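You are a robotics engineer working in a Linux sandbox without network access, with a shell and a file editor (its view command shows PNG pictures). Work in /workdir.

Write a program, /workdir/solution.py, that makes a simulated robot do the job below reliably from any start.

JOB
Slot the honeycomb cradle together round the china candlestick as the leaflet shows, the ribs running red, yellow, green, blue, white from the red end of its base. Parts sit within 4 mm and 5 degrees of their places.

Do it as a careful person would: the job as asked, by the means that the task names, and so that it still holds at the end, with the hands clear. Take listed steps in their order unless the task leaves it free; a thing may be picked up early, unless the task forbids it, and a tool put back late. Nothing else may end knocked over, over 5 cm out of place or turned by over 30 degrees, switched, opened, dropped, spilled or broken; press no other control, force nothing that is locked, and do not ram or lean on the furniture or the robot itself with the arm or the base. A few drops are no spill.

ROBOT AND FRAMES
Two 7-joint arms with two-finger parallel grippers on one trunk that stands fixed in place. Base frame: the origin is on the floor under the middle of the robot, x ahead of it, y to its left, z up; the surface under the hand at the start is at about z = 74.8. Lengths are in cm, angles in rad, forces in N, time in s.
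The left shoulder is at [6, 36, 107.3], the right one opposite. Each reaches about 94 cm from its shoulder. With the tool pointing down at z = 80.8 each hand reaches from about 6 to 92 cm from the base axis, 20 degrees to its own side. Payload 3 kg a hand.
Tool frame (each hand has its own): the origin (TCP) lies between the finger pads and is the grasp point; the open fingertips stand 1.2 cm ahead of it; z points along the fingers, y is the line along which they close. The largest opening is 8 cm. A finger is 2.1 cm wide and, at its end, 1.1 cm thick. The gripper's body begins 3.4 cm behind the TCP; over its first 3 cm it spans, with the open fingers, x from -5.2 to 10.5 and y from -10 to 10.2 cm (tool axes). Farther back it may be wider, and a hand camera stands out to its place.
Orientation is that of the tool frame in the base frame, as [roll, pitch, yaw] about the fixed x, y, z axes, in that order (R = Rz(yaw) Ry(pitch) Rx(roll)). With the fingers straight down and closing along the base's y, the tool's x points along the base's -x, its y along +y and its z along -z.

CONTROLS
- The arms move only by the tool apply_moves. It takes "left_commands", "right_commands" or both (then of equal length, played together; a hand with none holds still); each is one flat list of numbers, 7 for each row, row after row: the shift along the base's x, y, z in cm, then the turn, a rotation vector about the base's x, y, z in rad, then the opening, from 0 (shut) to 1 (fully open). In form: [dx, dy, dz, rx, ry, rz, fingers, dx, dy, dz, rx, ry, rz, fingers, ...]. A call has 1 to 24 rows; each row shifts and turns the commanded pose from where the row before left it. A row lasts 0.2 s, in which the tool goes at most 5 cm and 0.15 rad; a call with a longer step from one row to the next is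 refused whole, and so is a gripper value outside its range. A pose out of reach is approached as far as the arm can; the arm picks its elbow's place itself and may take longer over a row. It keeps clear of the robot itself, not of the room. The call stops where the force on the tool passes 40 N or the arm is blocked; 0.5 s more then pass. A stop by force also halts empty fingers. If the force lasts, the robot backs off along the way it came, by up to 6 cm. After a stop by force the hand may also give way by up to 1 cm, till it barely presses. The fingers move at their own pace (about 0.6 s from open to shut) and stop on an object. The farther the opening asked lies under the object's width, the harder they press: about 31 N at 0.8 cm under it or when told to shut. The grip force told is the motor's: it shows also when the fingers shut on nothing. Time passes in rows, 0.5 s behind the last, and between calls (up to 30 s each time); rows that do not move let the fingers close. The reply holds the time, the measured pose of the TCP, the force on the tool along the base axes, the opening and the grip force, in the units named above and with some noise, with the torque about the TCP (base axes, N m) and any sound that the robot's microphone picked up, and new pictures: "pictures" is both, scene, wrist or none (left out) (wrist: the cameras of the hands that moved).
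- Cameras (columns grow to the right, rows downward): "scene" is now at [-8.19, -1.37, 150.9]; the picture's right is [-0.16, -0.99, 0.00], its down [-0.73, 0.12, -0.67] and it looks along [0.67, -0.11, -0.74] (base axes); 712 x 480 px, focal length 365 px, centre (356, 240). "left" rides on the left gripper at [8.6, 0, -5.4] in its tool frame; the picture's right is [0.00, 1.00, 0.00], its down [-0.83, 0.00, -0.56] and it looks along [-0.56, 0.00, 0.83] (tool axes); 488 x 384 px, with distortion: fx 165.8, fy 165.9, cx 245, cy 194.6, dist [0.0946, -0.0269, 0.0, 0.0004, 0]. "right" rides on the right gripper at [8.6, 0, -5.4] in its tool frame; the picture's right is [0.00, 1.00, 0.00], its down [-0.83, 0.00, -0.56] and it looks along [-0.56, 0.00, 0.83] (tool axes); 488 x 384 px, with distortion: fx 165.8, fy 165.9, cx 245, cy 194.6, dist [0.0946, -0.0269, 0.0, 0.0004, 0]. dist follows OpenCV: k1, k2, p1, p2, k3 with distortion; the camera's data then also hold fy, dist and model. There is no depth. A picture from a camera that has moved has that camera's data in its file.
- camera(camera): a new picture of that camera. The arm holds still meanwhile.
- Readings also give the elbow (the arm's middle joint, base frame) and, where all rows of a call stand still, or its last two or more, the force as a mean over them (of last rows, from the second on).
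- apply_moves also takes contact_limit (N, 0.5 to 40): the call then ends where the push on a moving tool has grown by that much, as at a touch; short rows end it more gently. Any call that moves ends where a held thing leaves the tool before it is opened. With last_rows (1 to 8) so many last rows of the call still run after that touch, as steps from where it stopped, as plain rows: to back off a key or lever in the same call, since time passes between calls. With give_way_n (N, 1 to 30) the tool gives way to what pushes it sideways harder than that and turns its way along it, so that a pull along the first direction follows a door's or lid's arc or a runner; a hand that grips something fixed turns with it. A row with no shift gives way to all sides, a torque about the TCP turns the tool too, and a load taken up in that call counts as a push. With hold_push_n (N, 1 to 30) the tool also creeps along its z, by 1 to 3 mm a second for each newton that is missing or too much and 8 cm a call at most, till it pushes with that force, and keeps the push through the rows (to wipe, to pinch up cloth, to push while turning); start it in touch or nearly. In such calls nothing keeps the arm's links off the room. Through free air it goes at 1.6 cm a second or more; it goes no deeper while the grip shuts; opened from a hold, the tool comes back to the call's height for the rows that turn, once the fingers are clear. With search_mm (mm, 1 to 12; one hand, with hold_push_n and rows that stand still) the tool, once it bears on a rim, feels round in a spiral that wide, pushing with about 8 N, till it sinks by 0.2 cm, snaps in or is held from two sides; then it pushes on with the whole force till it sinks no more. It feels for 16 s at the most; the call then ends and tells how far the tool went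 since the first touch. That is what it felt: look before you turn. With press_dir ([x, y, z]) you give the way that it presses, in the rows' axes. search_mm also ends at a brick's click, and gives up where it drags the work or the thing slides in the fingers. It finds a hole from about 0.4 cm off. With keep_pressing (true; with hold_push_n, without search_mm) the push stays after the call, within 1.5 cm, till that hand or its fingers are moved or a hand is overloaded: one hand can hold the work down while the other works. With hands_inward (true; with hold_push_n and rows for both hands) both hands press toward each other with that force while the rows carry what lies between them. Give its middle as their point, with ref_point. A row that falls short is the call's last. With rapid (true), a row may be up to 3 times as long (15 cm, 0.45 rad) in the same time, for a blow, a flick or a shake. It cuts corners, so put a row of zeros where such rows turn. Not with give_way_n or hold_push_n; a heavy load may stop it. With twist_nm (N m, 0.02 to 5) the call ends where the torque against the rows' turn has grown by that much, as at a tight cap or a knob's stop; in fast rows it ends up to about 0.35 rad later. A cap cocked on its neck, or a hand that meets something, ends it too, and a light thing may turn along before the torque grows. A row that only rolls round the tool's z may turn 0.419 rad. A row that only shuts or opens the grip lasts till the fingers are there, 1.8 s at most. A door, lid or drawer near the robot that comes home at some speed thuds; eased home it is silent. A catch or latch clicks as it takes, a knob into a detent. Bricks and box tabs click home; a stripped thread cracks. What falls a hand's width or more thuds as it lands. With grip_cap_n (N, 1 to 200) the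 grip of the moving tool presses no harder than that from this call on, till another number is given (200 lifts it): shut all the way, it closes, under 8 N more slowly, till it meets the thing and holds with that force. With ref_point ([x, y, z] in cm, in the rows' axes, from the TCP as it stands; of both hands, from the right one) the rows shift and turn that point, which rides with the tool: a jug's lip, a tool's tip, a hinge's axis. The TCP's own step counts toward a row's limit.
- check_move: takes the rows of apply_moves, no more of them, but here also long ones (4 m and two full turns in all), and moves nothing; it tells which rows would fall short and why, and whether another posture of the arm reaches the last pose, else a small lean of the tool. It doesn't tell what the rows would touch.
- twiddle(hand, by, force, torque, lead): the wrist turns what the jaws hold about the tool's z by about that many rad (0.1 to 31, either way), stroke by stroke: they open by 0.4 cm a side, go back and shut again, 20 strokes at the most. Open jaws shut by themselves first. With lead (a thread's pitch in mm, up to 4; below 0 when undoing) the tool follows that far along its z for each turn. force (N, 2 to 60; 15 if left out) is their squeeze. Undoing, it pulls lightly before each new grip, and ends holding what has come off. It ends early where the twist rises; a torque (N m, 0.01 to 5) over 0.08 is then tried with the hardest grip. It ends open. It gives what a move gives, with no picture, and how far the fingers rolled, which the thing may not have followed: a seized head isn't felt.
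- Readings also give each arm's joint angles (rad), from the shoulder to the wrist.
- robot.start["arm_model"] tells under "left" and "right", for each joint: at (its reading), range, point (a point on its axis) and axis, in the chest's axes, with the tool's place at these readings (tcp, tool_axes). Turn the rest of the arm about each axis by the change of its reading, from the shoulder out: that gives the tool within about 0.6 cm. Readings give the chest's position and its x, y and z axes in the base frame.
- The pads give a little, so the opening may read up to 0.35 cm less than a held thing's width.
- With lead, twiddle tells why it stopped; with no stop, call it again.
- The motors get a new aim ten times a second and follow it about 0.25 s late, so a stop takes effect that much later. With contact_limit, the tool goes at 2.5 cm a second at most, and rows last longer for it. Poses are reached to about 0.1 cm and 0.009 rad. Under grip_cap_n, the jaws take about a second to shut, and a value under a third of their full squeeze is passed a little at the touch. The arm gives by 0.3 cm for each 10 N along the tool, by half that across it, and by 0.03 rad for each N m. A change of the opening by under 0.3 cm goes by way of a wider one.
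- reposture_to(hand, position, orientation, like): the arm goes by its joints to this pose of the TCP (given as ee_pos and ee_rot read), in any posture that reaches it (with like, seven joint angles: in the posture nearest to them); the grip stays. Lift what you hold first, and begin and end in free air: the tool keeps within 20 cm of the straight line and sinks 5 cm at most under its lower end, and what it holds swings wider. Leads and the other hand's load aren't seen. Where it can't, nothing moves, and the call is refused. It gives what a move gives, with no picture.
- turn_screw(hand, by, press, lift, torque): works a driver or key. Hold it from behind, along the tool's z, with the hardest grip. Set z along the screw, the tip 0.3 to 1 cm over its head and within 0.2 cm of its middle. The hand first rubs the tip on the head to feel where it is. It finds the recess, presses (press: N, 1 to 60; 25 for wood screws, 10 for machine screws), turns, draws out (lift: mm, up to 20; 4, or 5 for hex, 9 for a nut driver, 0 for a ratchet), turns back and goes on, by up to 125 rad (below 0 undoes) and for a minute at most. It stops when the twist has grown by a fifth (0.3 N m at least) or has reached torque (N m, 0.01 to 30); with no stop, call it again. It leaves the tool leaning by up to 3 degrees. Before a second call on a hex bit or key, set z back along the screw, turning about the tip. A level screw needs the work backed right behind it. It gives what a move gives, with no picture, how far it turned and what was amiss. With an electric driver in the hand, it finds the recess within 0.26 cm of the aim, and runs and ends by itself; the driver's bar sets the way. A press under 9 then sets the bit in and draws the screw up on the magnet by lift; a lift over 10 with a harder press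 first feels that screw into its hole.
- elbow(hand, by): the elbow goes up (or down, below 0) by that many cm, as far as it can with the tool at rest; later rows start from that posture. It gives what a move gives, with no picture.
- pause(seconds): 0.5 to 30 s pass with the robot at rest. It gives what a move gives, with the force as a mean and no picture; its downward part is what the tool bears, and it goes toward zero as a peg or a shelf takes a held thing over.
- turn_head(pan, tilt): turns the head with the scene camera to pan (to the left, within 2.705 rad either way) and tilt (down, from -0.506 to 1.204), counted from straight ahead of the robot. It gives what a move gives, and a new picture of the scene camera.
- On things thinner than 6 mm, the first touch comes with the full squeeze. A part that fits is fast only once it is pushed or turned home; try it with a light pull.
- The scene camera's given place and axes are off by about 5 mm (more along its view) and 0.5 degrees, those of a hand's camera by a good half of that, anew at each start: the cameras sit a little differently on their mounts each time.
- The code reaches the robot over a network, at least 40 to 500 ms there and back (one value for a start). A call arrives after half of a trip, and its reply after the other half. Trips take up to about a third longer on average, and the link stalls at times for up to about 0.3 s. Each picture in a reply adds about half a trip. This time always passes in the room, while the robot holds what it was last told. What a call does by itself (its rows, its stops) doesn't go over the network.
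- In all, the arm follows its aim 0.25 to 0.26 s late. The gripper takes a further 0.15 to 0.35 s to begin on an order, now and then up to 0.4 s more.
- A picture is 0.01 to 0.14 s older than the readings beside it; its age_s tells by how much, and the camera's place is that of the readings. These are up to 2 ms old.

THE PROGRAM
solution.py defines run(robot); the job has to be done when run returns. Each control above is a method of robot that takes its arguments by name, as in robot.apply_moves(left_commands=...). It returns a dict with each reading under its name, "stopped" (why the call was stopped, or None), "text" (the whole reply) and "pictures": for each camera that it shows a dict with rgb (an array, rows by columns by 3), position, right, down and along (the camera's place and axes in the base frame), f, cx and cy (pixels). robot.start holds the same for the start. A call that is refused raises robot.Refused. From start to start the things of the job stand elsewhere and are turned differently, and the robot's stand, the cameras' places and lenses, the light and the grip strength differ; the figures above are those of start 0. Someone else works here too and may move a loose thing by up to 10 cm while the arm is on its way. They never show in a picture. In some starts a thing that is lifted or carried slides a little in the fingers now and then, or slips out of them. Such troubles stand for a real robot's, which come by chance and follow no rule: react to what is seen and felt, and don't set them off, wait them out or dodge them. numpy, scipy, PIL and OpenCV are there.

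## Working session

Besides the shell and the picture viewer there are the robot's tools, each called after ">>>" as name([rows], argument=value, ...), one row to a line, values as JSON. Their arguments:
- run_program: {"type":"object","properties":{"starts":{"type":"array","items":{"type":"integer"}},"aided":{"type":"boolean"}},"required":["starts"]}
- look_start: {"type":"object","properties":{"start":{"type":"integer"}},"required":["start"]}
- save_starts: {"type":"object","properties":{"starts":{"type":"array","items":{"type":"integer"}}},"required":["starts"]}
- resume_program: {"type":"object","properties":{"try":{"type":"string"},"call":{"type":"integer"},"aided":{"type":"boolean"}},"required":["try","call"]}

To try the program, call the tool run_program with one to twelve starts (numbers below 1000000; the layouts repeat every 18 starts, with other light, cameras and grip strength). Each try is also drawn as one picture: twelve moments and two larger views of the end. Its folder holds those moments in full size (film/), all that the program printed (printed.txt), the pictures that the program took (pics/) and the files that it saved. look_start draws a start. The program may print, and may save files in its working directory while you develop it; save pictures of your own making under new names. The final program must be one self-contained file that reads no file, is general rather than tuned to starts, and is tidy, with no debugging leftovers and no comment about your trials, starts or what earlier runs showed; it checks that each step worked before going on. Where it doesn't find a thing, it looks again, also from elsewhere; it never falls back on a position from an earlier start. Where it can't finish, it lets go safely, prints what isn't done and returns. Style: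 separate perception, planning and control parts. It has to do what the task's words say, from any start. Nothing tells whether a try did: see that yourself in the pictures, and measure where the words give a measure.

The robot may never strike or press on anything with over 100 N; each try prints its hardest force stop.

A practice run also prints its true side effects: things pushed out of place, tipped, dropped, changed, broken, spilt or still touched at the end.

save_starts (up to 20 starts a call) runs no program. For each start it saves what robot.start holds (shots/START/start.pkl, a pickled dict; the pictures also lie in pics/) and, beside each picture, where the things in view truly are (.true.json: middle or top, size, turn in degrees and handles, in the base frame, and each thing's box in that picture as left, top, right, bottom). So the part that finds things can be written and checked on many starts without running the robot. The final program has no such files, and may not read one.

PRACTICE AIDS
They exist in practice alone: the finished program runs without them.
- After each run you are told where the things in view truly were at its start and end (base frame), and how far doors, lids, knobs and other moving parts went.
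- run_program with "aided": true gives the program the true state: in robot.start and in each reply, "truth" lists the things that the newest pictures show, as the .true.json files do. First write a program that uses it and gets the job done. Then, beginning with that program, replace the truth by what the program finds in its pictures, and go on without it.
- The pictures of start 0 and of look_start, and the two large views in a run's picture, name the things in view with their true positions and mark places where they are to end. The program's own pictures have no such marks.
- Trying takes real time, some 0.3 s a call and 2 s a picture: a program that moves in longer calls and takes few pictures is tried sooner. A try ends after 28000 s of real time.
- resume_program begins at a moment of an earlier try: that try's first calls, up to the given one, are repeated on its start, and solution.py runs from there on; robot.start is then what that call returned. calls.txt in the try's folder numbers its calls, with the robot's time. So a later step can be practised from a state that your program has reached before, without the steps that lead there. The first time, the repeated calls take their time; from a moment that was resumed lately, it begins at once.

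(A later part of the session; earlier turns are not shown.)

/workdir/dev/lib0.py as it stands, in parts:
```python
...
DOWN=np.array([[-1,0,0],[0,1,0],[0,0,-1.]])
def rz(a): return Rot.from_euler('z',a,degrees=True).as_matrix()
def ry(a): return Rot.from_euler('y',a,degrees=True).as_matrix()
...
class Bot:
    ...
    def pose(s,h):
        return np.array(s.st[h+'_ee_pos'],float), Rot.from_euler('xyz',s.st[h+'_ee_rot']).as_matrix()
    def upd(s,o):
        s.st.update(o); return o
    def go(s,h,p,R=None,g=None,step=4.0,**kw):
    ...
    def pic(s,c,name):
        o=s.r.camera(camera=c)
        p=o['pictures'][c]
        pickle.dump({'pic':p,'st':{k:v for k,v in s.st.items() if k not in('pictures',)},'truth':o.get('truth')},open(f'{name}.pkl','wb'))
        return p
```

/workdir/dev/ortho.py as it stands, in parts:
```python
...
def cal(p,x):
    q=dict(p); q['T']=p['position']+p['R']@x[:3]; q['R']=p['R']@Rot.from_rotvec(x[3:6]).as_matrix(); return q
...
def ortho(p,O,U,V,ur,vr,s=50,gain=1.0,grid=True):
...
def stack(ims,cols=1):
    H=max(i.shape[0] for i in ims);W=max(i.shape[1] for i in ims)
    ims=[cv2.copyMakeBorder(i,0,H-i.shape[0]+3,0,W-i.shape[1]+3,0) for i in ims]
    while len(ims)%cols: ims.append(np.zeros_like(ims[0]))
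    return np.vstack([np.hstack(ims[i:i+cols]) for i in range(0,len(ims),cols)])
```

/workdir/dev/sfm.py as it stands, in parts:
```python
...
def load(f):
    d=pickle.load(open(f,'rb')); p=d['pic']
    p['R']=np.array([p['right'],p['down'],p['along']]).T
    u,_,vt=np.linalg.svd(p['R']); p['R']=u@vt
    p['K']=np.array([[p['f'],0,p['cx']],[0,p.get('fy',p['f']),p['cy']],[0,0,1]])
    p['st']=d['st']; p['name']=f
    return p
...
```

View /workdir/v/a.png

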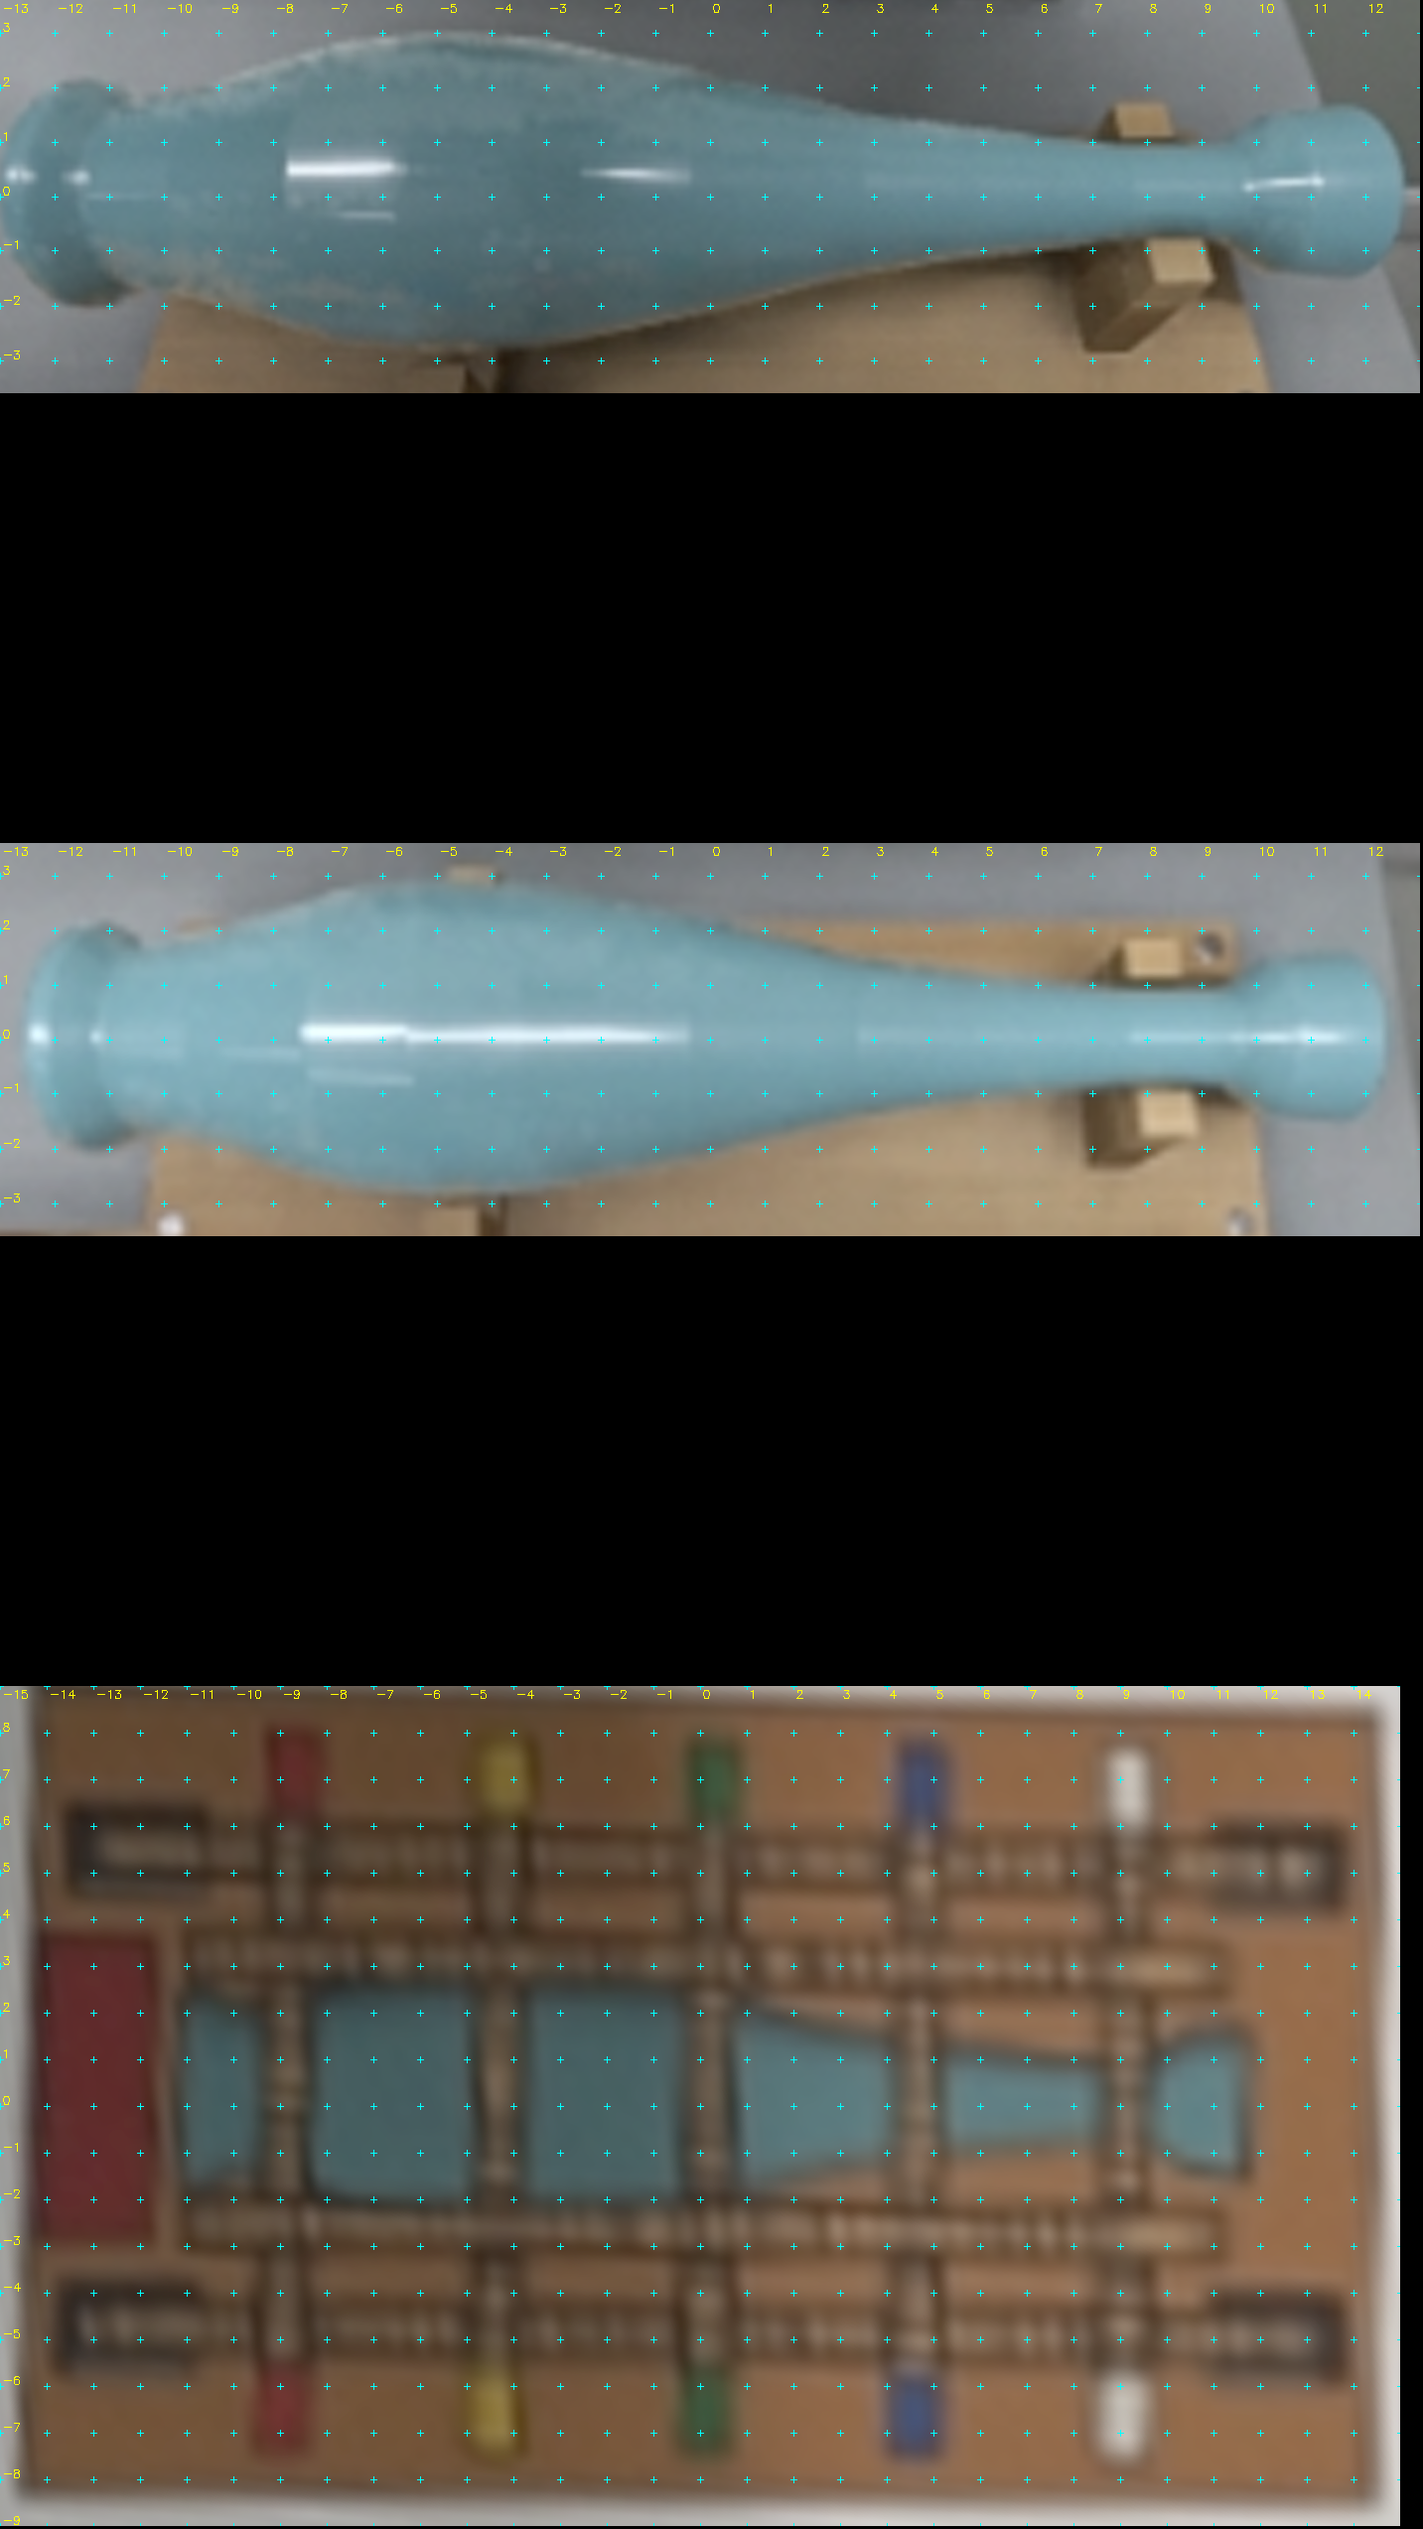

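```bash
cd /workdir; cat dev/lib0.py > solution.py; cat >> solution.py <<'EOF'
def run(robot):
    b=Bot(robot)
    def raw(h,rows,**kw):
        p0,R0=b.pose(h)
        o=b.upd(robot.apply_moves(**{h+'_commands':[float(x) for r in rows for x in r]},**kw))
        p1,R1=b.pose(h); rows=np.array(rows,float)
        print('cmd',rows[:,:6].sum(0).round(3),'got',(p1-p0).round(2),Rot.from_matrix(R1@R0.T).as_rotvec().round(3),'t',o['time_s'],'w',o[h+'_grip_width'],o[h+'_gripper_force'],'F',o[h+'_ft_force'],o[h+'_ft_torque'],o['stopped'])
        return o
    h='right'
    for k in range(3): raw(h,[[0,0,0,0,0,0,1]])
    for d in (0.05,0.05,0.1,-0.1,-0.1,0.2,-0.2,0.5,-0.5,2,-2): raw(h,[[d,0,0,0,0,0,1]])
    for k in range(2): raw(h,[[0,0,0,0,0,0,1]])
    for d in (0.005,-0.005,0.02,-0.02): raw(h,[[0,0,0,0,0,d,1]])
    for k in range(2):
        raw(h,[[0,0,-1,0,0,0,1]]*3+[[0,0,0,0,0,0,1]]*2)
        raw(h,[[0,0,1,0,0,0,1]]*3+[[0,0,0,0,0,0,1]]*2)
    o=robot.check_move(right_commands=[20,0,-10,0,0,0,1, 30,0,0,0,0,0,1]); print({k:v for k,v in o.items() if k!='pictures'})
    o=robot.check_move(right_commands=[10,0,-10,0,0,0,1, 0,0,0,0,0,1.57,1]); print({k:v for k,v in o.items() if k!='pictures'})
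    o=robot.check_move(right_commands=[10,0,-10,0,0,0,1, 0,0,0,0,0,-2.6,1]); print({k:v for k,v in o.items() if k!='pictures'})
    # look at the left hand's shape
    b.go('left',[58,10,98],rz(-90)@DOWN,g=0.6)
    b.go('right',[58,-10,100],rz(90)@ry(-45)@DOWN)
    b.pic('right','r_fing1')
    b.go('left',[58,10,98],DOWN,g=0.6)
    b.pic('right','r_fing2')
    b.go('left',[50,25,103],DOWN,g=1)
    b.go('right',[60,-25,100],rz(90)@DOWN)
    # weigh the candlestick
    b.go('right',[71.5,-36.7+3.0,90],rz(90)@DOWN)
    b.go('right',[71.5,-36.7+3.0,78.7],step=2)
    raw(h,[[0,0,0,0,0,0,0]]); b.g[h]=0
    print(robot.pause(seconds=2)['text'])
    b.go('right',[71.5,-36.7+3.0,82],step=1)
    print(robot.pause(seconds=4)['text'])
    b.pic('right','r_cs1')
    o=b.go('right',[71.5,-36.7+3.0,78.5],step=0.4,contact_limit=3); print(o['text'])
    b.go('right',b.pose(h)[0],g=0.9)
    b.go('right',[71.5,-36.7+3.0,84])
    b.go('right',[71.5,-36.7-2.25,84])
    b.go('right',[71.5,-36.7-2.25,79.1],step=2)
    raw(h,[[0,0,0,0,0,0,0]]); b.g[h]=0
    print(robot.pause(seconds=2)['text'])
    b.go('right',[71.5,-36.7-2.25,80.1],step=0.5)
    print([t for t in robot.camera(camera='scene')['truth'] if 'cand' in t['name']])
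    b.go('right',[71.5,-36.7-2.25,82.1],step=0.5)
    print(robot.pause(seconds=4)['text'])
    print([t for t in robot.camera(camera='scene')['truth'] if 'cand' in t['name']])
    b.pic('right','r_cs2')
    o=b.go('right',[71.5,-36.7-2.25,79.1],step=0.4,contact_limit=6)
    b.go('right',b.pose(h)[0],g=0.9)
    b.go('right',[71.5,-36.7,90])
EOF
```

```text
(no output)
```

>>> run_program(starts=[0,18], aided=true)

```text
start 0: the program ran to its end; ended at 75 s after 57 calls; force stops 0; side effects: none; picture: runs/004_start0/film.png
truly, at the start (base frame, cm): slotted side wall middle [75.5, 16.5, 79.4], turned -90.0 degrees; slotted top rail middle [89.9, 11.2, 75.8], turned 107.0 degrees; slotted side wall middle [78.6, 16.5, 79.4], turned -90.0 degrees; slotted top rail middle [72.4, 16.5, 76.6], turned -90.0 degrees; red-taped lower rib middle [56.5, 15.7, 77.3], turned 0.0 degrees; yellow-taped lower rib middle [56.5, 25.6, 77.3], turned 0.0 degrees; green-taped lower rib middle [56.5, 12.4, 77.3], turned 0.0 degrees; blue-taped lower rib middle [56.5, 22.3, 77.3], turned 0.0 degrees; white-taped lower rib middle [56.5, 19.0, 77.3], turned 0.0 degrees; red-taped upper rib middle [56.5, -34.7, 77.4], turned 0.0 degrees; yellow-taped upper rib middle [56.5, -44.6, 77.4], turned 0.0 degrees; green-taped upper rib middle [56.5, -38.0, 77.4], turned 0.0 degrees; blue-taped upper rib middle [56.5, -31.4, 77.4], turned 0.0 degrees; white-taped upper rib middle [56.5, -41.3, 77.4], turned 0.0 degrees; china candlestick middle [71.5, -36.7, 78.3], turned -9.0 degrees; cradle base middle [58.3, -9.5, 76.3], turned -90.0 degrees
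truly, at the end (base frame, cm): slotted side wall middle [75.5, 16.5, 79.4], turned -90.0 degrees; slotted top rail middle [89.9, 11.2, 75.8], turned 107.0 degrees; slotted side wall middle [78.6, 16.5, 79.4], turned -90.0 degrees; slotted top rail middle [72.4, 16.5, 76.6], turned -90.0 degrees; red-taped lower rib middle [56.5, 15.7, 77.3], turned 0.0 degrees; yellow-taped lower rib middle [56.5, 25.6, 77.3], turned 0.0 degrees; green-taped lower rib middle [56.5, 12.4, 77.3], turned 0.0 degrees; blue-taped lower rib middle [56.5, 22.3, 77.3], turned 0.0 degrees; white-taped lower rib middle [56.5, 19.0, 77.3], turned 0.0 degrees; red-taped upper rib middle [56.5, -34.7, 77.4], turned 0.0 degrees; yellow-taped upper rib middle [56.5, -44.6, 77.4], turned 0.0 degrees; green-taped upper rib middle [56.5, -38.0, 77.4], turned 0.0 degrees; blue-taped upper rib middle [56.5, -31.4, 77.4], turned 0.0 degrees; white-taped upper rib middle [56.5, -41.3, 77.4], turned 0.0 degrees; china candlestick middle [71.4, -36.6, 78.3], turned 1.0 degrees; leaflet middle [90.8, -25.7, 87.3], turned -95.0 degrees
[0.0, 0.02, 0.01]
left_grip_width: 8.01
left_gripper_force: 0.0
left_joint angles: [0.264, -0.229, -0.019, 2.438, -0.002, 0.935, 0.246]
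left_elbow: [7.04, 35.74, 139.6]
right_ee_pos: [71.54, -39.06, 79.06]
right_ee_rot: [3.14, 0.0, -1.565]
right_ft_force: [0.6, -0.9, -0.1]
right_mean force: [0.4, 0.14, 0.08]
right_ft_torque: [-0.01, 0.0, -0.05]
right_grip_width: 3.5
right_gripper_force: 31.1
right_joint angles: [0.061, 0.73, -0.115, 1.77, 0.127, 0.651, -1.702]
right_elbow: [33.3, -35.39, 125.55]
chest position: [0.01, 0.0, 107.3]
chest axes: [[1.0, 0.0, 0.0], [0.0, 1.0, 0.0], [0.0, 0.0, 1.0]]
head pan, tilt: [-0.164, 0.831]
right to [ 71.5  -38.95  80.1 ] err [-0.06  0.02 -0.01] [-0.002 -0.    -0.   ] F [0.6, 0.4, -1.6] w 3.49 q [0.065, 0.705, -0.117, 1.778, 0.122, 0.665, -1.696]
[{'name': 'china candlestick', 'centre': [71.4, -36.6, 79.1], 'size': [5.8, 5.8, 23.0], 'yaw': -85.0, 'tilt': 80, 'foot_top_z': [74.2, 84.0]}]
right to [ 71.5  -38.95  82.1 ] err [ 0.03  0.05 -0.01] [-0.002 -0.     0.   ] F [0.3, 0.4, -3.4] w 3.51 q [0.068, 0.668, -0.12, 1.784, 0.112, 0.698, -1.689]
time_s: 70.0
left_ee_pos: [50.01, 24.97, 102.96]
left_ee_rot: [-3.14, -0.003, 3.14]
left_ft_force: [-0.7, 0.4, 0.1]
left_mean force: [-0.04, -0.05, -0.1]
left_ft_torque: [-0.05, 0.01, 0.03]
left_grip_width: 8.01
left_gripper_force: 0.1
left_joint angles: [0.264, -0.229, -0.019, 2.438, -0.002, 0.935, 0.246]
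left_elbow: [7.04, 35.74, 139.6]
right_ee_pos: [71.54, -38.89, 82.13]
right_ee_rot: [3.14, 0.0, -1.565]
right_ft_force: [0.9, 0.8, -1.4]
right_mean force: [-0.07, -0.12, -1.78]
right_ft_torque: [-0.03, 0.0, 0.01]
right_grip_width: 3.51
right_gripper_force: 30.3
right_joint angles: [0.066, 0.668, -0.119, 1.784, 0.113, 0.698, -1.691]
right_elbow: [32.15, -35.18, 126.75]
chest position: [0.01, 0.0, 107.3]
chest axes: [[1.0, 0.0, 0.0], [0.0, 1.0, 0.0], [0.0, 0.0, 1.0]]
head pan, tilt: [-0.164, 0.831]
[{'name': 'china candlestick', 'centre': [71.5, -36.5, 80.9], 'size': [5.8, 5.8, 23.0], 'yaw': -87.0, 'tilt': 69, 'foot_top_z': [74.0, 87.7]}]
right to [ 71.5  -38.95  79.1 ] err [0.   0.02 0.11] [ 0.006  0.    -0.   ] F [0.9, -0.1, 1.8] w 3.45 q [0.079, 0.728, -0.133, 1.77, 0.15, 0.654, -1.716]
right to [ 71.5  -38.93  79.21] err [ 0.   -0.01 -0.1 ] [0. 0. 0.] F [0.3, -0.1, 0.9] w 7.17 q [0.079, 0.73, -0.133, 1.77, 0.15, 0.653, -1.716]
right to [ 71.5 -36.7  90. ] err [-0.12 -0.06  0.01] [-0.002 -0.     0.   ] F [-0.2, -0.7, -0.2] w 7.17 q [0.119, 0.52, -0.143, 1.799, 0.099, 0.831, -1.651]

start 18: the program ran to its end; ended at 77 s after 57 calls; force stops 0; side effects: none; picture: runs/004_start18/film.png
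truly, at the start (base frame, cm): slotted side wall middle [75.5, 16.5, 79.4], turned -90.0 degrees; slotted top rail middle [89.9, 11.2, 75.8], turned 107.0 degrees; slotted side wall middle [78.6, 16.5, 79.4], turned -90.0 degrees; slotted top rail middle [72.4, 16.5, 76.6], turned -90.0 degrees; red-taped lower rib middle [56.5, 15.7, 77.3], turned 0.0 degrees; yellow-taped lower rib middle [56.5, 25.6, 77.3], turned 0.0 degrees; green-taped lower rib middle [56.5, 12.4, 77.3], turned 0.0 degrees; blue-taped lower rib middle [56.5, 22.3, 77.3], turned 0.0 degrees; white-taped lower rib middle [56.5, 19.0, 77.3], turned 0.0 degrees; red-taped upper rib middle [56.5, -34.7, 77.4], turned 0.0 degrees; yellow-taped upper rib middle [56.5, -44.6, 77.4], turned 0.0 degrees; green-taped upper rib middle [56.5, -38.0, 77.4], turned 0.0 degrees; blue-taped upper rib middle [56.5, -31.4, 77.4], turned 0.0 degrees; white-taped upper rib middle [56.5, -41.3, 77.4], turned 0.0 degrees; china candlestick middle [71.5, -36.7, 78.3], turned -9.0 degrees; cradle base middle [58.3, -9.5, 76.3], turned -90.0 degrees
truly, at the end (base frame, cm): slotted side wall middle [75.5, 16.5, 79.4], turned -90.0 degrees; slotted top rail middle [89.9, 11.2, 75.8], turned 107.0 degrees; slotted side wall middle [78.6, 16.5, 79.4], turned -90.0 degrees; slotted top rail middle [72.4, 16.5, 76.6], turned -90.0 degrees; red-taped lower rib middle [56.5, 15.7, 77.3], turned 0.0 degrees; yellow-taped lower rib middle [56.5, 25.6, 77.3], turned 0.0 degrees; green-taped lower rib middle [56.5, 12.4, 77.3], turned 0.0 degrees; blue-taped lower rib middle [56.5, 22.3, 77.3], turned 0.0 degrees; white-taped lower rib middle [56.5, 19.0, 77.3], turned 0.0 degrees; red-taped upper rib middle [56.5,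 -34.7, 77.4], turned 0.0 degrees; yellow-taped upper rib middle [56.5, -44.6, 77.4], turned 0.0 degrees; green-taped upper rib middle [56.5, -38.0, 77.4], turned 0.0 degrees; blue-taped upper rib middle [56.5, -31.4, 77.4], turned 0.0 degrees; white-taped upper rib middle [56.5, -41.3, 77.4], turned 0.0 degrees; china candlestick middle [71.3, -36.3, 78.3], turned 0.0 degrees; leaflet middle [90.8, -25.7, 87.3], turned -95.0 degrees
h: 8.01
left_gripper_force: 0.0
left_joint angles: [0.202, -0.232, 0.042, 2.443, 0.01, 0.935, 0.236]
left_elbow: [6.58, 35.48, 140.0]
right_ee_pos: [71.59, -39.0, 79.09]
right_ee_rot: [3.14, -0.003, -1.571]
right_ft_force: [-1.6, 0.2, -0.8]
right_mean force: [-0.97, 0.13, -0.04]
right_ft_torque: [-0.01, 0.0, -0.04]
right_grip_width: 3.38
right_gripper_force: 43.6
right_joint angles: [0.119, 0.737, -0.175, 1.766, 0.185, 0.658, -1.73]
right_elbow: [33.18, -34.05, 125.21]
chest position: [0.01, 0.02, 107.29]
chest axes: [[1.0, 0.0, 0.0], [0.0, 1.0, 0.0], [0.0, 0.0, 1.0]]
head pan, tilt: [-0.089, 0.794]
right to [ 71.5  -38.95  80.1 ] err [-0.08 -0.07  0.02] [-0.004  0.     0.   ] F [0.8, -1.0, -2.5] w 3.38 q [0.145, 0.714, -0.202, 1.777, 0.201, 0.672, -1.738]
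[{'name': 'china candlestick', 'centre': [71.4, -36.4, 79.3], 'size': [5.8, 5.8, 23.0], 'yaw': -14.0, 'tilt': 88, 'foot_top_z': [75.8, 82.7]}]
right to [ 71.5  -38.95  82.1 ] err [ 0.05  0.03 -0.02] [ 0.005 -0.    -0.   ] F [0.5, -0.9, -2.7] w 3.38 q [0.143, 0.677, -0.202, 1.782, 0.192, 0.703, -1.735]
time_s: 71.3
left_ee_pos: [49.87, 25.06, 102.93]
left_ee_rot: [3.14, -0.004, 3.14]
left_ft_force: [0.4, -0.5, -0.5]
left_mean force: [-0.08, 0.01, -0.05]
left_ft_torque: [0.0, 0.01, 0.01]
left_grip_width: 8.01
left_gripper_force: 0.0
left_joint angles: [0.202, -0.232, 0.042, 2.443, 0.01, 0.935, 0.236]
left_elbow: [6.58, 35.48, 140.0]
right_ee_pos: [71.54, -38.91, 82.04]
right_ee_rot: [3.14, -0.002, -1.571]
right_ft_force: [0.2, -0.6, -3.1]
right_mean force: [0.0, -0.05, -2.2]
right_ft_torque: [-0.16, 0.02, 0.01]
right_grip_width: 3.38
right_gripper_force: 43.6
right_joint angles: [0.143, 0.677, -0.202, 1.782, 0.194, 0.703, -1.735]
right_elbow: [32.11, -33.89, 126.92]
chest position: [0.02, 0.02, 107.29]
chest axes: [[1.0, 0.0, -0.0001], [0.0, 1.0, 0.0], [0.0001, 0.0, 1.0]]
head pan, tilt: [-0.089, 0.794]
[{'name': 'china candlestick', 'centre': [71.5, -36.4, 81.2], 'size': [5.8, 5.8, 23.0], 'yaw': -21.0, 'tilt': 88, 'foot_top_z': [77.6, 84.8]}]
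right to [ 71.5  -38.95  79.1 ] err [0.04 0.02 0.15] [0.007 0.    0.002] F [-1.2, -0.8, 0.8] w 3.39 q [0.126, 0.733, -0.182, 1.768, 0.206, 0.661, -1.747]
right to [ 71.54 -38.93  79.25] err [-0.11  0.04 -0.16] [-0.008 -0.    -0.002] F [-0.3, -0.1, -0.5] w 7.19 q [0.133, 0.735, -0.188, 1.772, 0.199, 0.656, -1.738]
right to [ 71.5 -36.7  90. ] err [ 0.02 -0.02  0.1 ] [-0.002  0.    -0.   ] F [0.0, 0.5, -0.3] w 7.19 q [0.178, 0.529, -0.208, 1.791, 0.134, 0.838, -1.663]
```

```bash
cd /workdir; ls -la --time-style=full-iso runs; grep -v "^left_\|^chest\|^head\|elbow\|joint" runs/004_start0/printed.txt | cut -c1-600
```

```text
total 24
drwxr-xr-x 6 agent agent 4096 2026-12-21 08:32:46.824557400 +0000 .
drwxr-xr-x 8 agent agent 4096 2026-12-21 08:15:40.720514394 +0000 ..
drwxr-xr-x 4 agent agent 4096 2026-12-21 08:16:14.236515798 +0000 002_start0
drwxr-xr-x 4 agent agent 4096 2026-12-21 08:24:12.400535839 +0000 003_start0
drwxr-xr-x 4 agent agent 4096 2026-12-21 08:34:26.708561586 +0000 004_start0
drwxr-xr-x 4 agent agent 4096 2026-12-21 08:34:30.696561753 +0000 004_start18
cmd [0. 0. 0. 0. 0. 0.] got [-0.01 -0.02  0.  ] [0. 0. 0.] t 1.3 w 8.01 0.2 F [0.1, -0.1, 0.3] [0.01, 0.0, -0.02] None
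cmd [0. 0. 0. 0. 0. 0.] got [0. 0. 0.] [0. 0. 0.] t 2.1 w 8.01 0.0 F [-1.0, 0.5, -0.1] [-0.01, -0.02, 0.0] None
cmd [0. 0. 0. 0. 0. 0.] got [0. 0. 0.] [0. 0. 0.] t 2.9 w 8.01 0.0 F [-1.2, 0.2, -0.4] [0.02, -0.01, -0.04] None
cmd [0.05 0.   0.   0.   0.   0.  ] got [0. 0. 0.] [0. 0. 0.] t 3.7 w 8.01 0.0 F [0.4, 0.0, 0.4] [-0.04, 0.02, -0.01] None
cmd [0.05 0.   0.   0.   0.   0.  ] got [ 0.1  -0.04  0.  ] [0. 0. 0.] t 4.5 w 8.01 0.0 F [0.1, 0.9, 0.0] [0.01, 0.02, 0.01] None
cmd [0.1 0.  0.  0.  0.  0. ] got [0.11 0.   0.  ] [0. 0. 0.] t 5.3 w 8.01 0.0 F [0.7, 0.1, 0.4] [0.0, 0.01, -0.01] None
cmd [-0.1  0.   0.   0.   0.   0. ] got [-0.11  0.01  0.01] [0. 0. 0.] t 6.2 w 8.01 0.0 F [0.1, 0.5, 0.3] [0.03, 0.0, 0.05] None
cmd [-0.1  0.   0.   0.   0.   0. ] got [-0.08  0.04 -0.01] [0. 0. 0.] t 7.0 w 8.01 0.0 F [0.8, 0.1, -0.1] [-0.03, 0.0, 0.02] None
cmd [0.2 0.  0.  0.  0.  0. ] got [ 0.19 -0.04  0.  ] [0. 0. 0.] t 7.8 w 8.01 0.0 F [0.0, -0.3, 0.0] [0.0, -0.01, -0.01] None
cmd [-0.2  0.   0.   0.   0.   0. ] got [-0.2   0.03  0.  ] [0. 0. 0.] t 8.6 w 8.01 0.2 F [-0.7, 0.1, 1.0] [-0.01, 0.02, 0.04] None
cmd [0.5 0.  0.  0.  0.  0. ] got [ 0.53  0.04 -0.01] [0. 0. 0.] t 9.4 w 8.01 0.1 F [-0.3, 0.2, 0.0] [-0.02, -0.04, 0.0] None
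cmd [-0.5  0.   0.   0.   0.   0. ] got [-0.55 -0.06  0.01] [0. 0. 0.] t 10.2 w 8.01 0.0 F [-0.6, 0.1, -1.1] [0.01, 0.02, 0.0] None
cmd [2. 0. 0. 0. 0. 0.] got [ 1.98 -0.01 -0.01] [0. 0. 0.] t 11.0 w 8.01 0.0 F [-1.0, -0.3, 1.0] [-0.01, -0.02, -0.02] None
cmd [-2.  0.  0.  0.  0.  0.] got [-1.94  0.09 -0.03] [ 0.    -0.001  0.001] t 11.8 w 8.01 0.0 F [-0.4, -1.0, 0.0] [0.01, 0.05, 0.04] None
cmd [0. 0. 0. 0. 0. 0.] got [ 0.01 -0.02  0.02] [-0.     0.001 -0.001] t 12.6 w 8.01 0.1 F [0.3, -0.1, 0.3] [0.0, -0.01, -0.02] None
cmd [0. 0. 0. 0. 0. 0.] got [0. 0. 0.] [0. 0. 0.] t 13.4 w 8.01 0.0 F [-0.6, -0.7, 0.0] [-0.03, 0.0, -0.01] None
cmd [0.    0.    0.    0.    0.    0.005] got [0. 0. 0.] [0. 0. 0.] t 14.2 w 8.01 0.0 F [-0.3, 0.5, 0.4] [0.03, 0.01, 0.02] None
cmd [ 0.     0.     0.     0.     0.    -0.005] got [0. 0. 0.] [0. 0. 0.] t 15.0 w 8.01 0.0 F [-0.2, 0.8, 0.0] [-0.01, 0.03, -0.01] None
cmd [0.   0.   0.   0.   0.   0.02] got [0. 0. 0.] [0.001 0.    0.019] t 15.8 w 8.01 0.0 F [0.0, -0.2, -1.6] [0.0, 0.0, -0.02] None
cmd [ 0.    0.    0.    0.    0.   -0.02] got [0. 0. 0.] [-0.001 -0.    -0.02 ] t 16.6 w 8.01 0.1 F [0.5, 1.2, -0.2] [0.0, -0.01, -0.02] None
cmd [ 0.  0. -3.  0.  0.  0.] got [-0.03 -0.03 -2.96] [0.    0.    0.002] t 18.2 w 8.01 0.0 F [-0.4, 0.5, 0.5] [-0.02, -0.02, -0.02] None
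cmd [0. 0. 3. 0. 0. 0.] got [-0.01  0.03  3.01] [0. 0. 0.] t 19.8 w 8.01 0.0 F [-0.4, -0.3, 0.7] [0.0, 0.04, 0.03] None
cmd [ 0.  0. -3.  0.  0.  0.] got [ 0.01 -0.13 -3.05] [0. 0. 0.] t 21.4 w 8.01 0.1 F [0.0, 0.2, 0.2] [0.01, -0.01, 0.03] None
cmd [0. 0. 3. 0. 0. 0.] got [-0.04  0.05  3.03] [0. 0. 0.] t 23.0 w 8.01 0.0 F [0.0, -0.9, 0.1] [-0.03, -0.01, 0.0] None
{'stopped': None, 'text': 'right hand would fall short: row 2 (row 2: the arm is stretched; short by 17.1 cm and 0.0 rad; no clear posture reaches the last pose from here)', 'right hand would fall short': 'row 2 (row 2: the arm is stretched; short by 17.1 cm and 0.0 rad; no clear posture reaches the last pose from here)', 'truth': [{'name': 'slotted side wall', 'centre': [75.5, 16.5, 79.4], 'size': [26.6, 1.0, 9.2], 'yaw': -90.0, 'tilt': 0, 'foot_top_z': [74.8, 84.0]}, {'name': 'slotted top rail', 'centre': [89.9, 11.2, 75.8], 'size': [22.4, 1.0, 3.6], 'yaw': 107.0, 'tilt': 0, 'foot_top_z': [7
{'stopped': None, 'text': 'every row is in reach', 'every row is in reach': '', 'truth': [{'name': 'slotted side wall', 'centre': [75.5, 16.5, 79.4], 'size': [26.6, 1.0, 9.2], 'yaw': -90.0, 'tilt': 0, 'foot_top_z': [74.8, 84.0]}, {'name': 'slotted top rail', 'centre': [89.9, 11.2, 75.8], 'size': [22.4, 1.0, 3.6], 'yaw': 107.0, 'tilt': 0, 'foot_top_z': [74.0, 77.6]}, {'name': 'slotted side wall', 'centre': [78.6, 16.5, 79.4], 'size': [26.6, 1.0, 9.2], 'yaw': -90.0, 'tilt': 0, 'foot_top_z': [74.8, 84.0]}, {'name': 'slotted top rail', 'centre': [72.4, 16.5, 76.6], 'size': [22.4, 1.0, 3.6], 'yaw':
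{'stopped': None, 'text': 'every row is in reach', 'every row is in reach': '', 'truth': [{'name': 'slotted side wall', 'centre': [75.5, 16.5, 79.4], 'size': [26.6, 1.0, 9.2], 'yaw': -90.0, 'tilt': 0, 'foot_top_z': [74.8, 84.0]}, {'name': 'slotted top rail', 'centre': [89.9, 11.2, 75.8], 'size': [22.4, 1.0, 3.6], 'yaw': 107.0, 'tilt': 0, 'foot_top_z': [74.0, 77.6]}, {'name': 'slotted side wall', 'centre': [78.6, 16.5, 79.4], 'size': [26.6, 1.0, 9.2], 'yaw': -90.0, 'tilt': 0, 'foot_top_z': [74.8, 84.0]}, {'name': 'slotted top rail', 'centre': [72.4, 16.5, 76.6], 'size': [22.4, 1.0, 3.6], 'yaw':
left to [58 10 98] err [0.02 0.04 0.01] [0.002 0.001 0.002] F [0.5, 0.4, 0.1] w 4.79 q [0.255, 0.206, 0.216, 2.054, -0.058, 0.887, -1.066]
right to [ 58 -10 100] err [ 0.01 -0.02  0.14] [0.002 0.001 0.003] F [-0.4, 0.8, 1.4] w 8.01 q [0.311, 0.138, -0.005, 2.182, 1.066, 0.883, -2.007]
left to [58 10 98] err [ 0.02 -0.03  0.  ] [ 0.001 -0.004 -0.002] F [0.2, 0.8, -0.4] w 4.79 q [0.384, 0.201, 0.084, 2.056, -0.023, 0.883, 0.478]
left to [ 50  25 103] err [-0.08 -0.03 -0.06] [-0.004 -0.005 -0.002] F [0.9, -0.3, 0.6] w 8.01 q [0.264, -0.236, -0.019, 2.447, -0.003, 0.925, 0.246]
right to [ 60 -25 100] err [-0.03 -0.02  0.02] [-0.    -0.006 -0.005] F [-0.1, -0.1, -0.1] w 8.01 q [0.328, 0.087, -0.127, 2.155, 0.012, 0.895, -1.374]
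right to [ 71.5 -33.7  90. ] err [ 0.01 -0.04  0.1 ] [0.002 0.006 0.007] F [-0.1, 0.9, 0.7] w 8.01 q [0.168, 0.527, -0.148, 1.787, 0.101, 0.84, -1.606]
right to [ 71.5 -33.7  78.7] err [0.12 0.01 0.02] [-0.002 -0.004 -0.002] F [0.1, -0.1, 0.8] w 8.01 q [0.161, 0.74, -0.133, 1.763, 0.148, 0.649, -1.634]
cmd [0. 0. 0. 0. 0. 0.] got [-0.02  0.   -0.04] [0. 0. 0.] t 42.1 w 5.48 31.2 F [0.3, -0.4, 0.1] [-0.01, -0.01, 0.01] None
time_s: 44.7
right_ee_pos: [71.6, -33.69, 78.68]
right_ee_rot: [3.14, 0.0, -1.566]
right_ft_force: [0.0, -0.4, 0.3]
right_mean force: [0.14, -0.07, -0.08]
right_ft_torque: [0.01, -0.01, 0.0]
right_grip_width: 5.48
right_gripper_force: 30.8
right to [ 71.5 -33.7  82. ] err [-0.04  0.   -0.08] [-0.     0.002  0.   ] F [-0.3, 0.4, -2.1] w 5.48 q [0.164, 0.67, -0.138, 1.785, 0.134, 0.696, -1.625]
time_s: 50.7
right_ee_pos: [71.48, -33.7, 81.97]
right_ee_rot: [3.14, 0.0, -1.566]
right_ft_force: [-0.1, 0.0, -2.1]
right_mean force: [-0.12, -0.07, -2.46]
right_ft_torque: [-0.04, 0.02, 0.0]
right_grip_width: 5.48
right_gripper_force: 31.2
STOP stopped in row 9 (right hand): the force on the tool changed by as much as was asked; the commanded pose now lies on the row's line, as far along as the tool got
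right to [ 71.5 -33.7  78.5] err [0.05 0.   0.19] [ 0.    -0.002 -0.   ] F [1.1, 0.4, -2.0] w 5.48 q [0.152, 0.738, -0.124, 1.766, 0.138, 0.648, -1.627]
time_s: 53.5
right_ee_pos: [71.55, -33.7, 78.69]
right_ee_rot: [3.14, 0.0, -1.566]
right_ft_force: [1.1, 0.4, -2.0]
right_ft_torque: [0.03, -0.02, 0.03]
right_grip_width: 5.48
right_gripper_force: 31.3
stopped in row 9 (right hand): the force on the tool changed by as much as was asked; the commanded pose now lies on the row's line, as far along as the tool got
right to [ 71.55 -33.7   78.69] err [-0.04  0.1  -0.03] [0. 0. 0.] F [0.7, 0.2, -0.3] w 7.2 q [0.152, 0.737, -0.122, 1.77, 0.138, 0.646, -1.625]
right to [ 71.5 -33.7  84. ] err [-0.06 -0.04  0.15] [0. 0. 0.] F [0.4, -0.3, 0.3] w 7.2 q [0.155, 0.628, -0.131, 1.794, 0.115, 0.73, -1.614]
right to [ 71.5  -38.95  84.  ] err [ 0.02  0.04 -0.11] [0.002 0.    0.002] F [0.8, 0.1, 0.8] w 7.2 q [0.077, 0.635, -0.131, 1.789, 0.12, 0.73, -1.696]
right to [ 71.5  -38.95  79.1 ] err [ 0.06 -0.12 -0.01] [-0.002 -0.    -0.001] F [0.0, 0.3, 0.3] w 7.2 q [0.061, 0.73, -0.115, 1.768, 0.127, 0.653, -1.702]
cmd [0. 0. 0. 0. 0. 0.] got [-0.02  0.01 -0.03] [0.002 0.    0.   ] t 59.9 w 3.5 30.9 F [1.2, 0.0, 0.0] [0.06, 0.0, -0.02] None
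time_s: 62.5
right_ee_pos: [71.54, -39.06, 79.06]
right_ee_rot: [3.14, 0.0, -1.565]
right_ft_force: [0.6, -0.9, -0.1]
right_mean force: [0.4, 0.14, 0.08]
right_ft_torque: [-0.01, 0.0, -0.05]
right_grip_width: 3.5
right_gripper_force: 31.1
right to [ 71.5  -38.95  80.1 ] err [-0.06  0.02 -0.01] [-0.002 -0.    -0.   ] F [0.6, 0.4, -1.6] w 3.49 q [0.065, 0.705, -0.117, 1.778, 0.122, 0.665, -1.696]
[{'name': 'china candlestick', 'centre': [71.4, -36.6, 79.1], 'size': [5.8, 5.8, 23.0], 'yaw': -85.0, 'tilt': 80, 'foot_top_z': [74.2, 84.0]}]
right to [ 71.5  -38.95  82.1 ] err [ 0.03  0.05 -0.01] [-0.002 -0.     0.   ] F [0.3, 0.4, -3.4] w 3.51 q [0.068, 0.668, -0.12, 1.784, 0.112, 0.698, -1.689]
time_s: 70.0
right_ee_pos: [71.54, -38.89, 82.13]
right_ee_rot: [3.14, 0.0, -1.565]
right_ft_force: [0.9, 0.8, -1.4]
right_mean force: [-0.07, -0.12, -1.78]
right_ft_torque: [-0.03, 0.0, 0.01]
right_grip_width: 3.51
right_gripper_force: 30.3
[{'name': 'china candlestick', 'centre': [71.5, -36.5, 80.9], 'size': [5.8, 5.8, 23.0], 'yaw': -87.0, 'tilt': 69, 'foot_top_z': [74.0, 87.7]}]
right to [ 71.5  -38.95  79.1 ] err [0.   0.02 0.11] [ 0.006  0.    -0.   ] F [0.9, -0.1, 1.8] w 3.45 q [0.079, 0.728, -0.133, 1.77, 0.15, 0.654, -1.716]
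right to [ 71.5  -38.93  79.21] err [ 0.   -0.01 -0.1 ] [0. 0. 0.] F [0.3, -0.1, 0.9] w 7.17 q [0.079, 0.73, -0.133, 1.77, 0.15, 0.653, -1.716]
right to [ 71.5 -36.7  90. ] err [-0.12 -0.06  0.01] [-0.002 -0.     0.   ] F [-0.2, -0.7, -0.2] w 7.17 q [0.119, 0.52, -0.143, 1.799, 0.099, 0.831, -1.651]
```

```bash
cd /workdir; cat > dev/t2.py <<'EOF'
import sys; sys.path.insert(0,'dev')
from ortho import *
x=np.load('dev/cal0_right.npy')
p=cal(load('runs/004_start0/r_fing1.pkl'),x)
a=ortho(p,[58,10-1.0,98],[1,0,0],[0,0,1],(-8,8),(-2,8),50,gain=1.2)
p=cal(load('runs/004_start0/r_fing2.pkl'),x)
b=ortho(p,[58,10-2.4,98],[1,0,0],[0,0,1],(-12,7),(-2,8),50,gain=1.2)
r=[cv2.resize(load(f'runs/004_start0/{n}.pkl')['rgb'][::-1,::-1,::-1].copy(),None,fx=1.5,fy=1.5,interpolation=cv2.INTER_CUBIC) for n in ['r_fing1','r_fing2']]
cv2.imwrite('v/a.png',stack([a,b]+r,2))
EOF
python3 dev/t2.py
```

```text
(no output)
```

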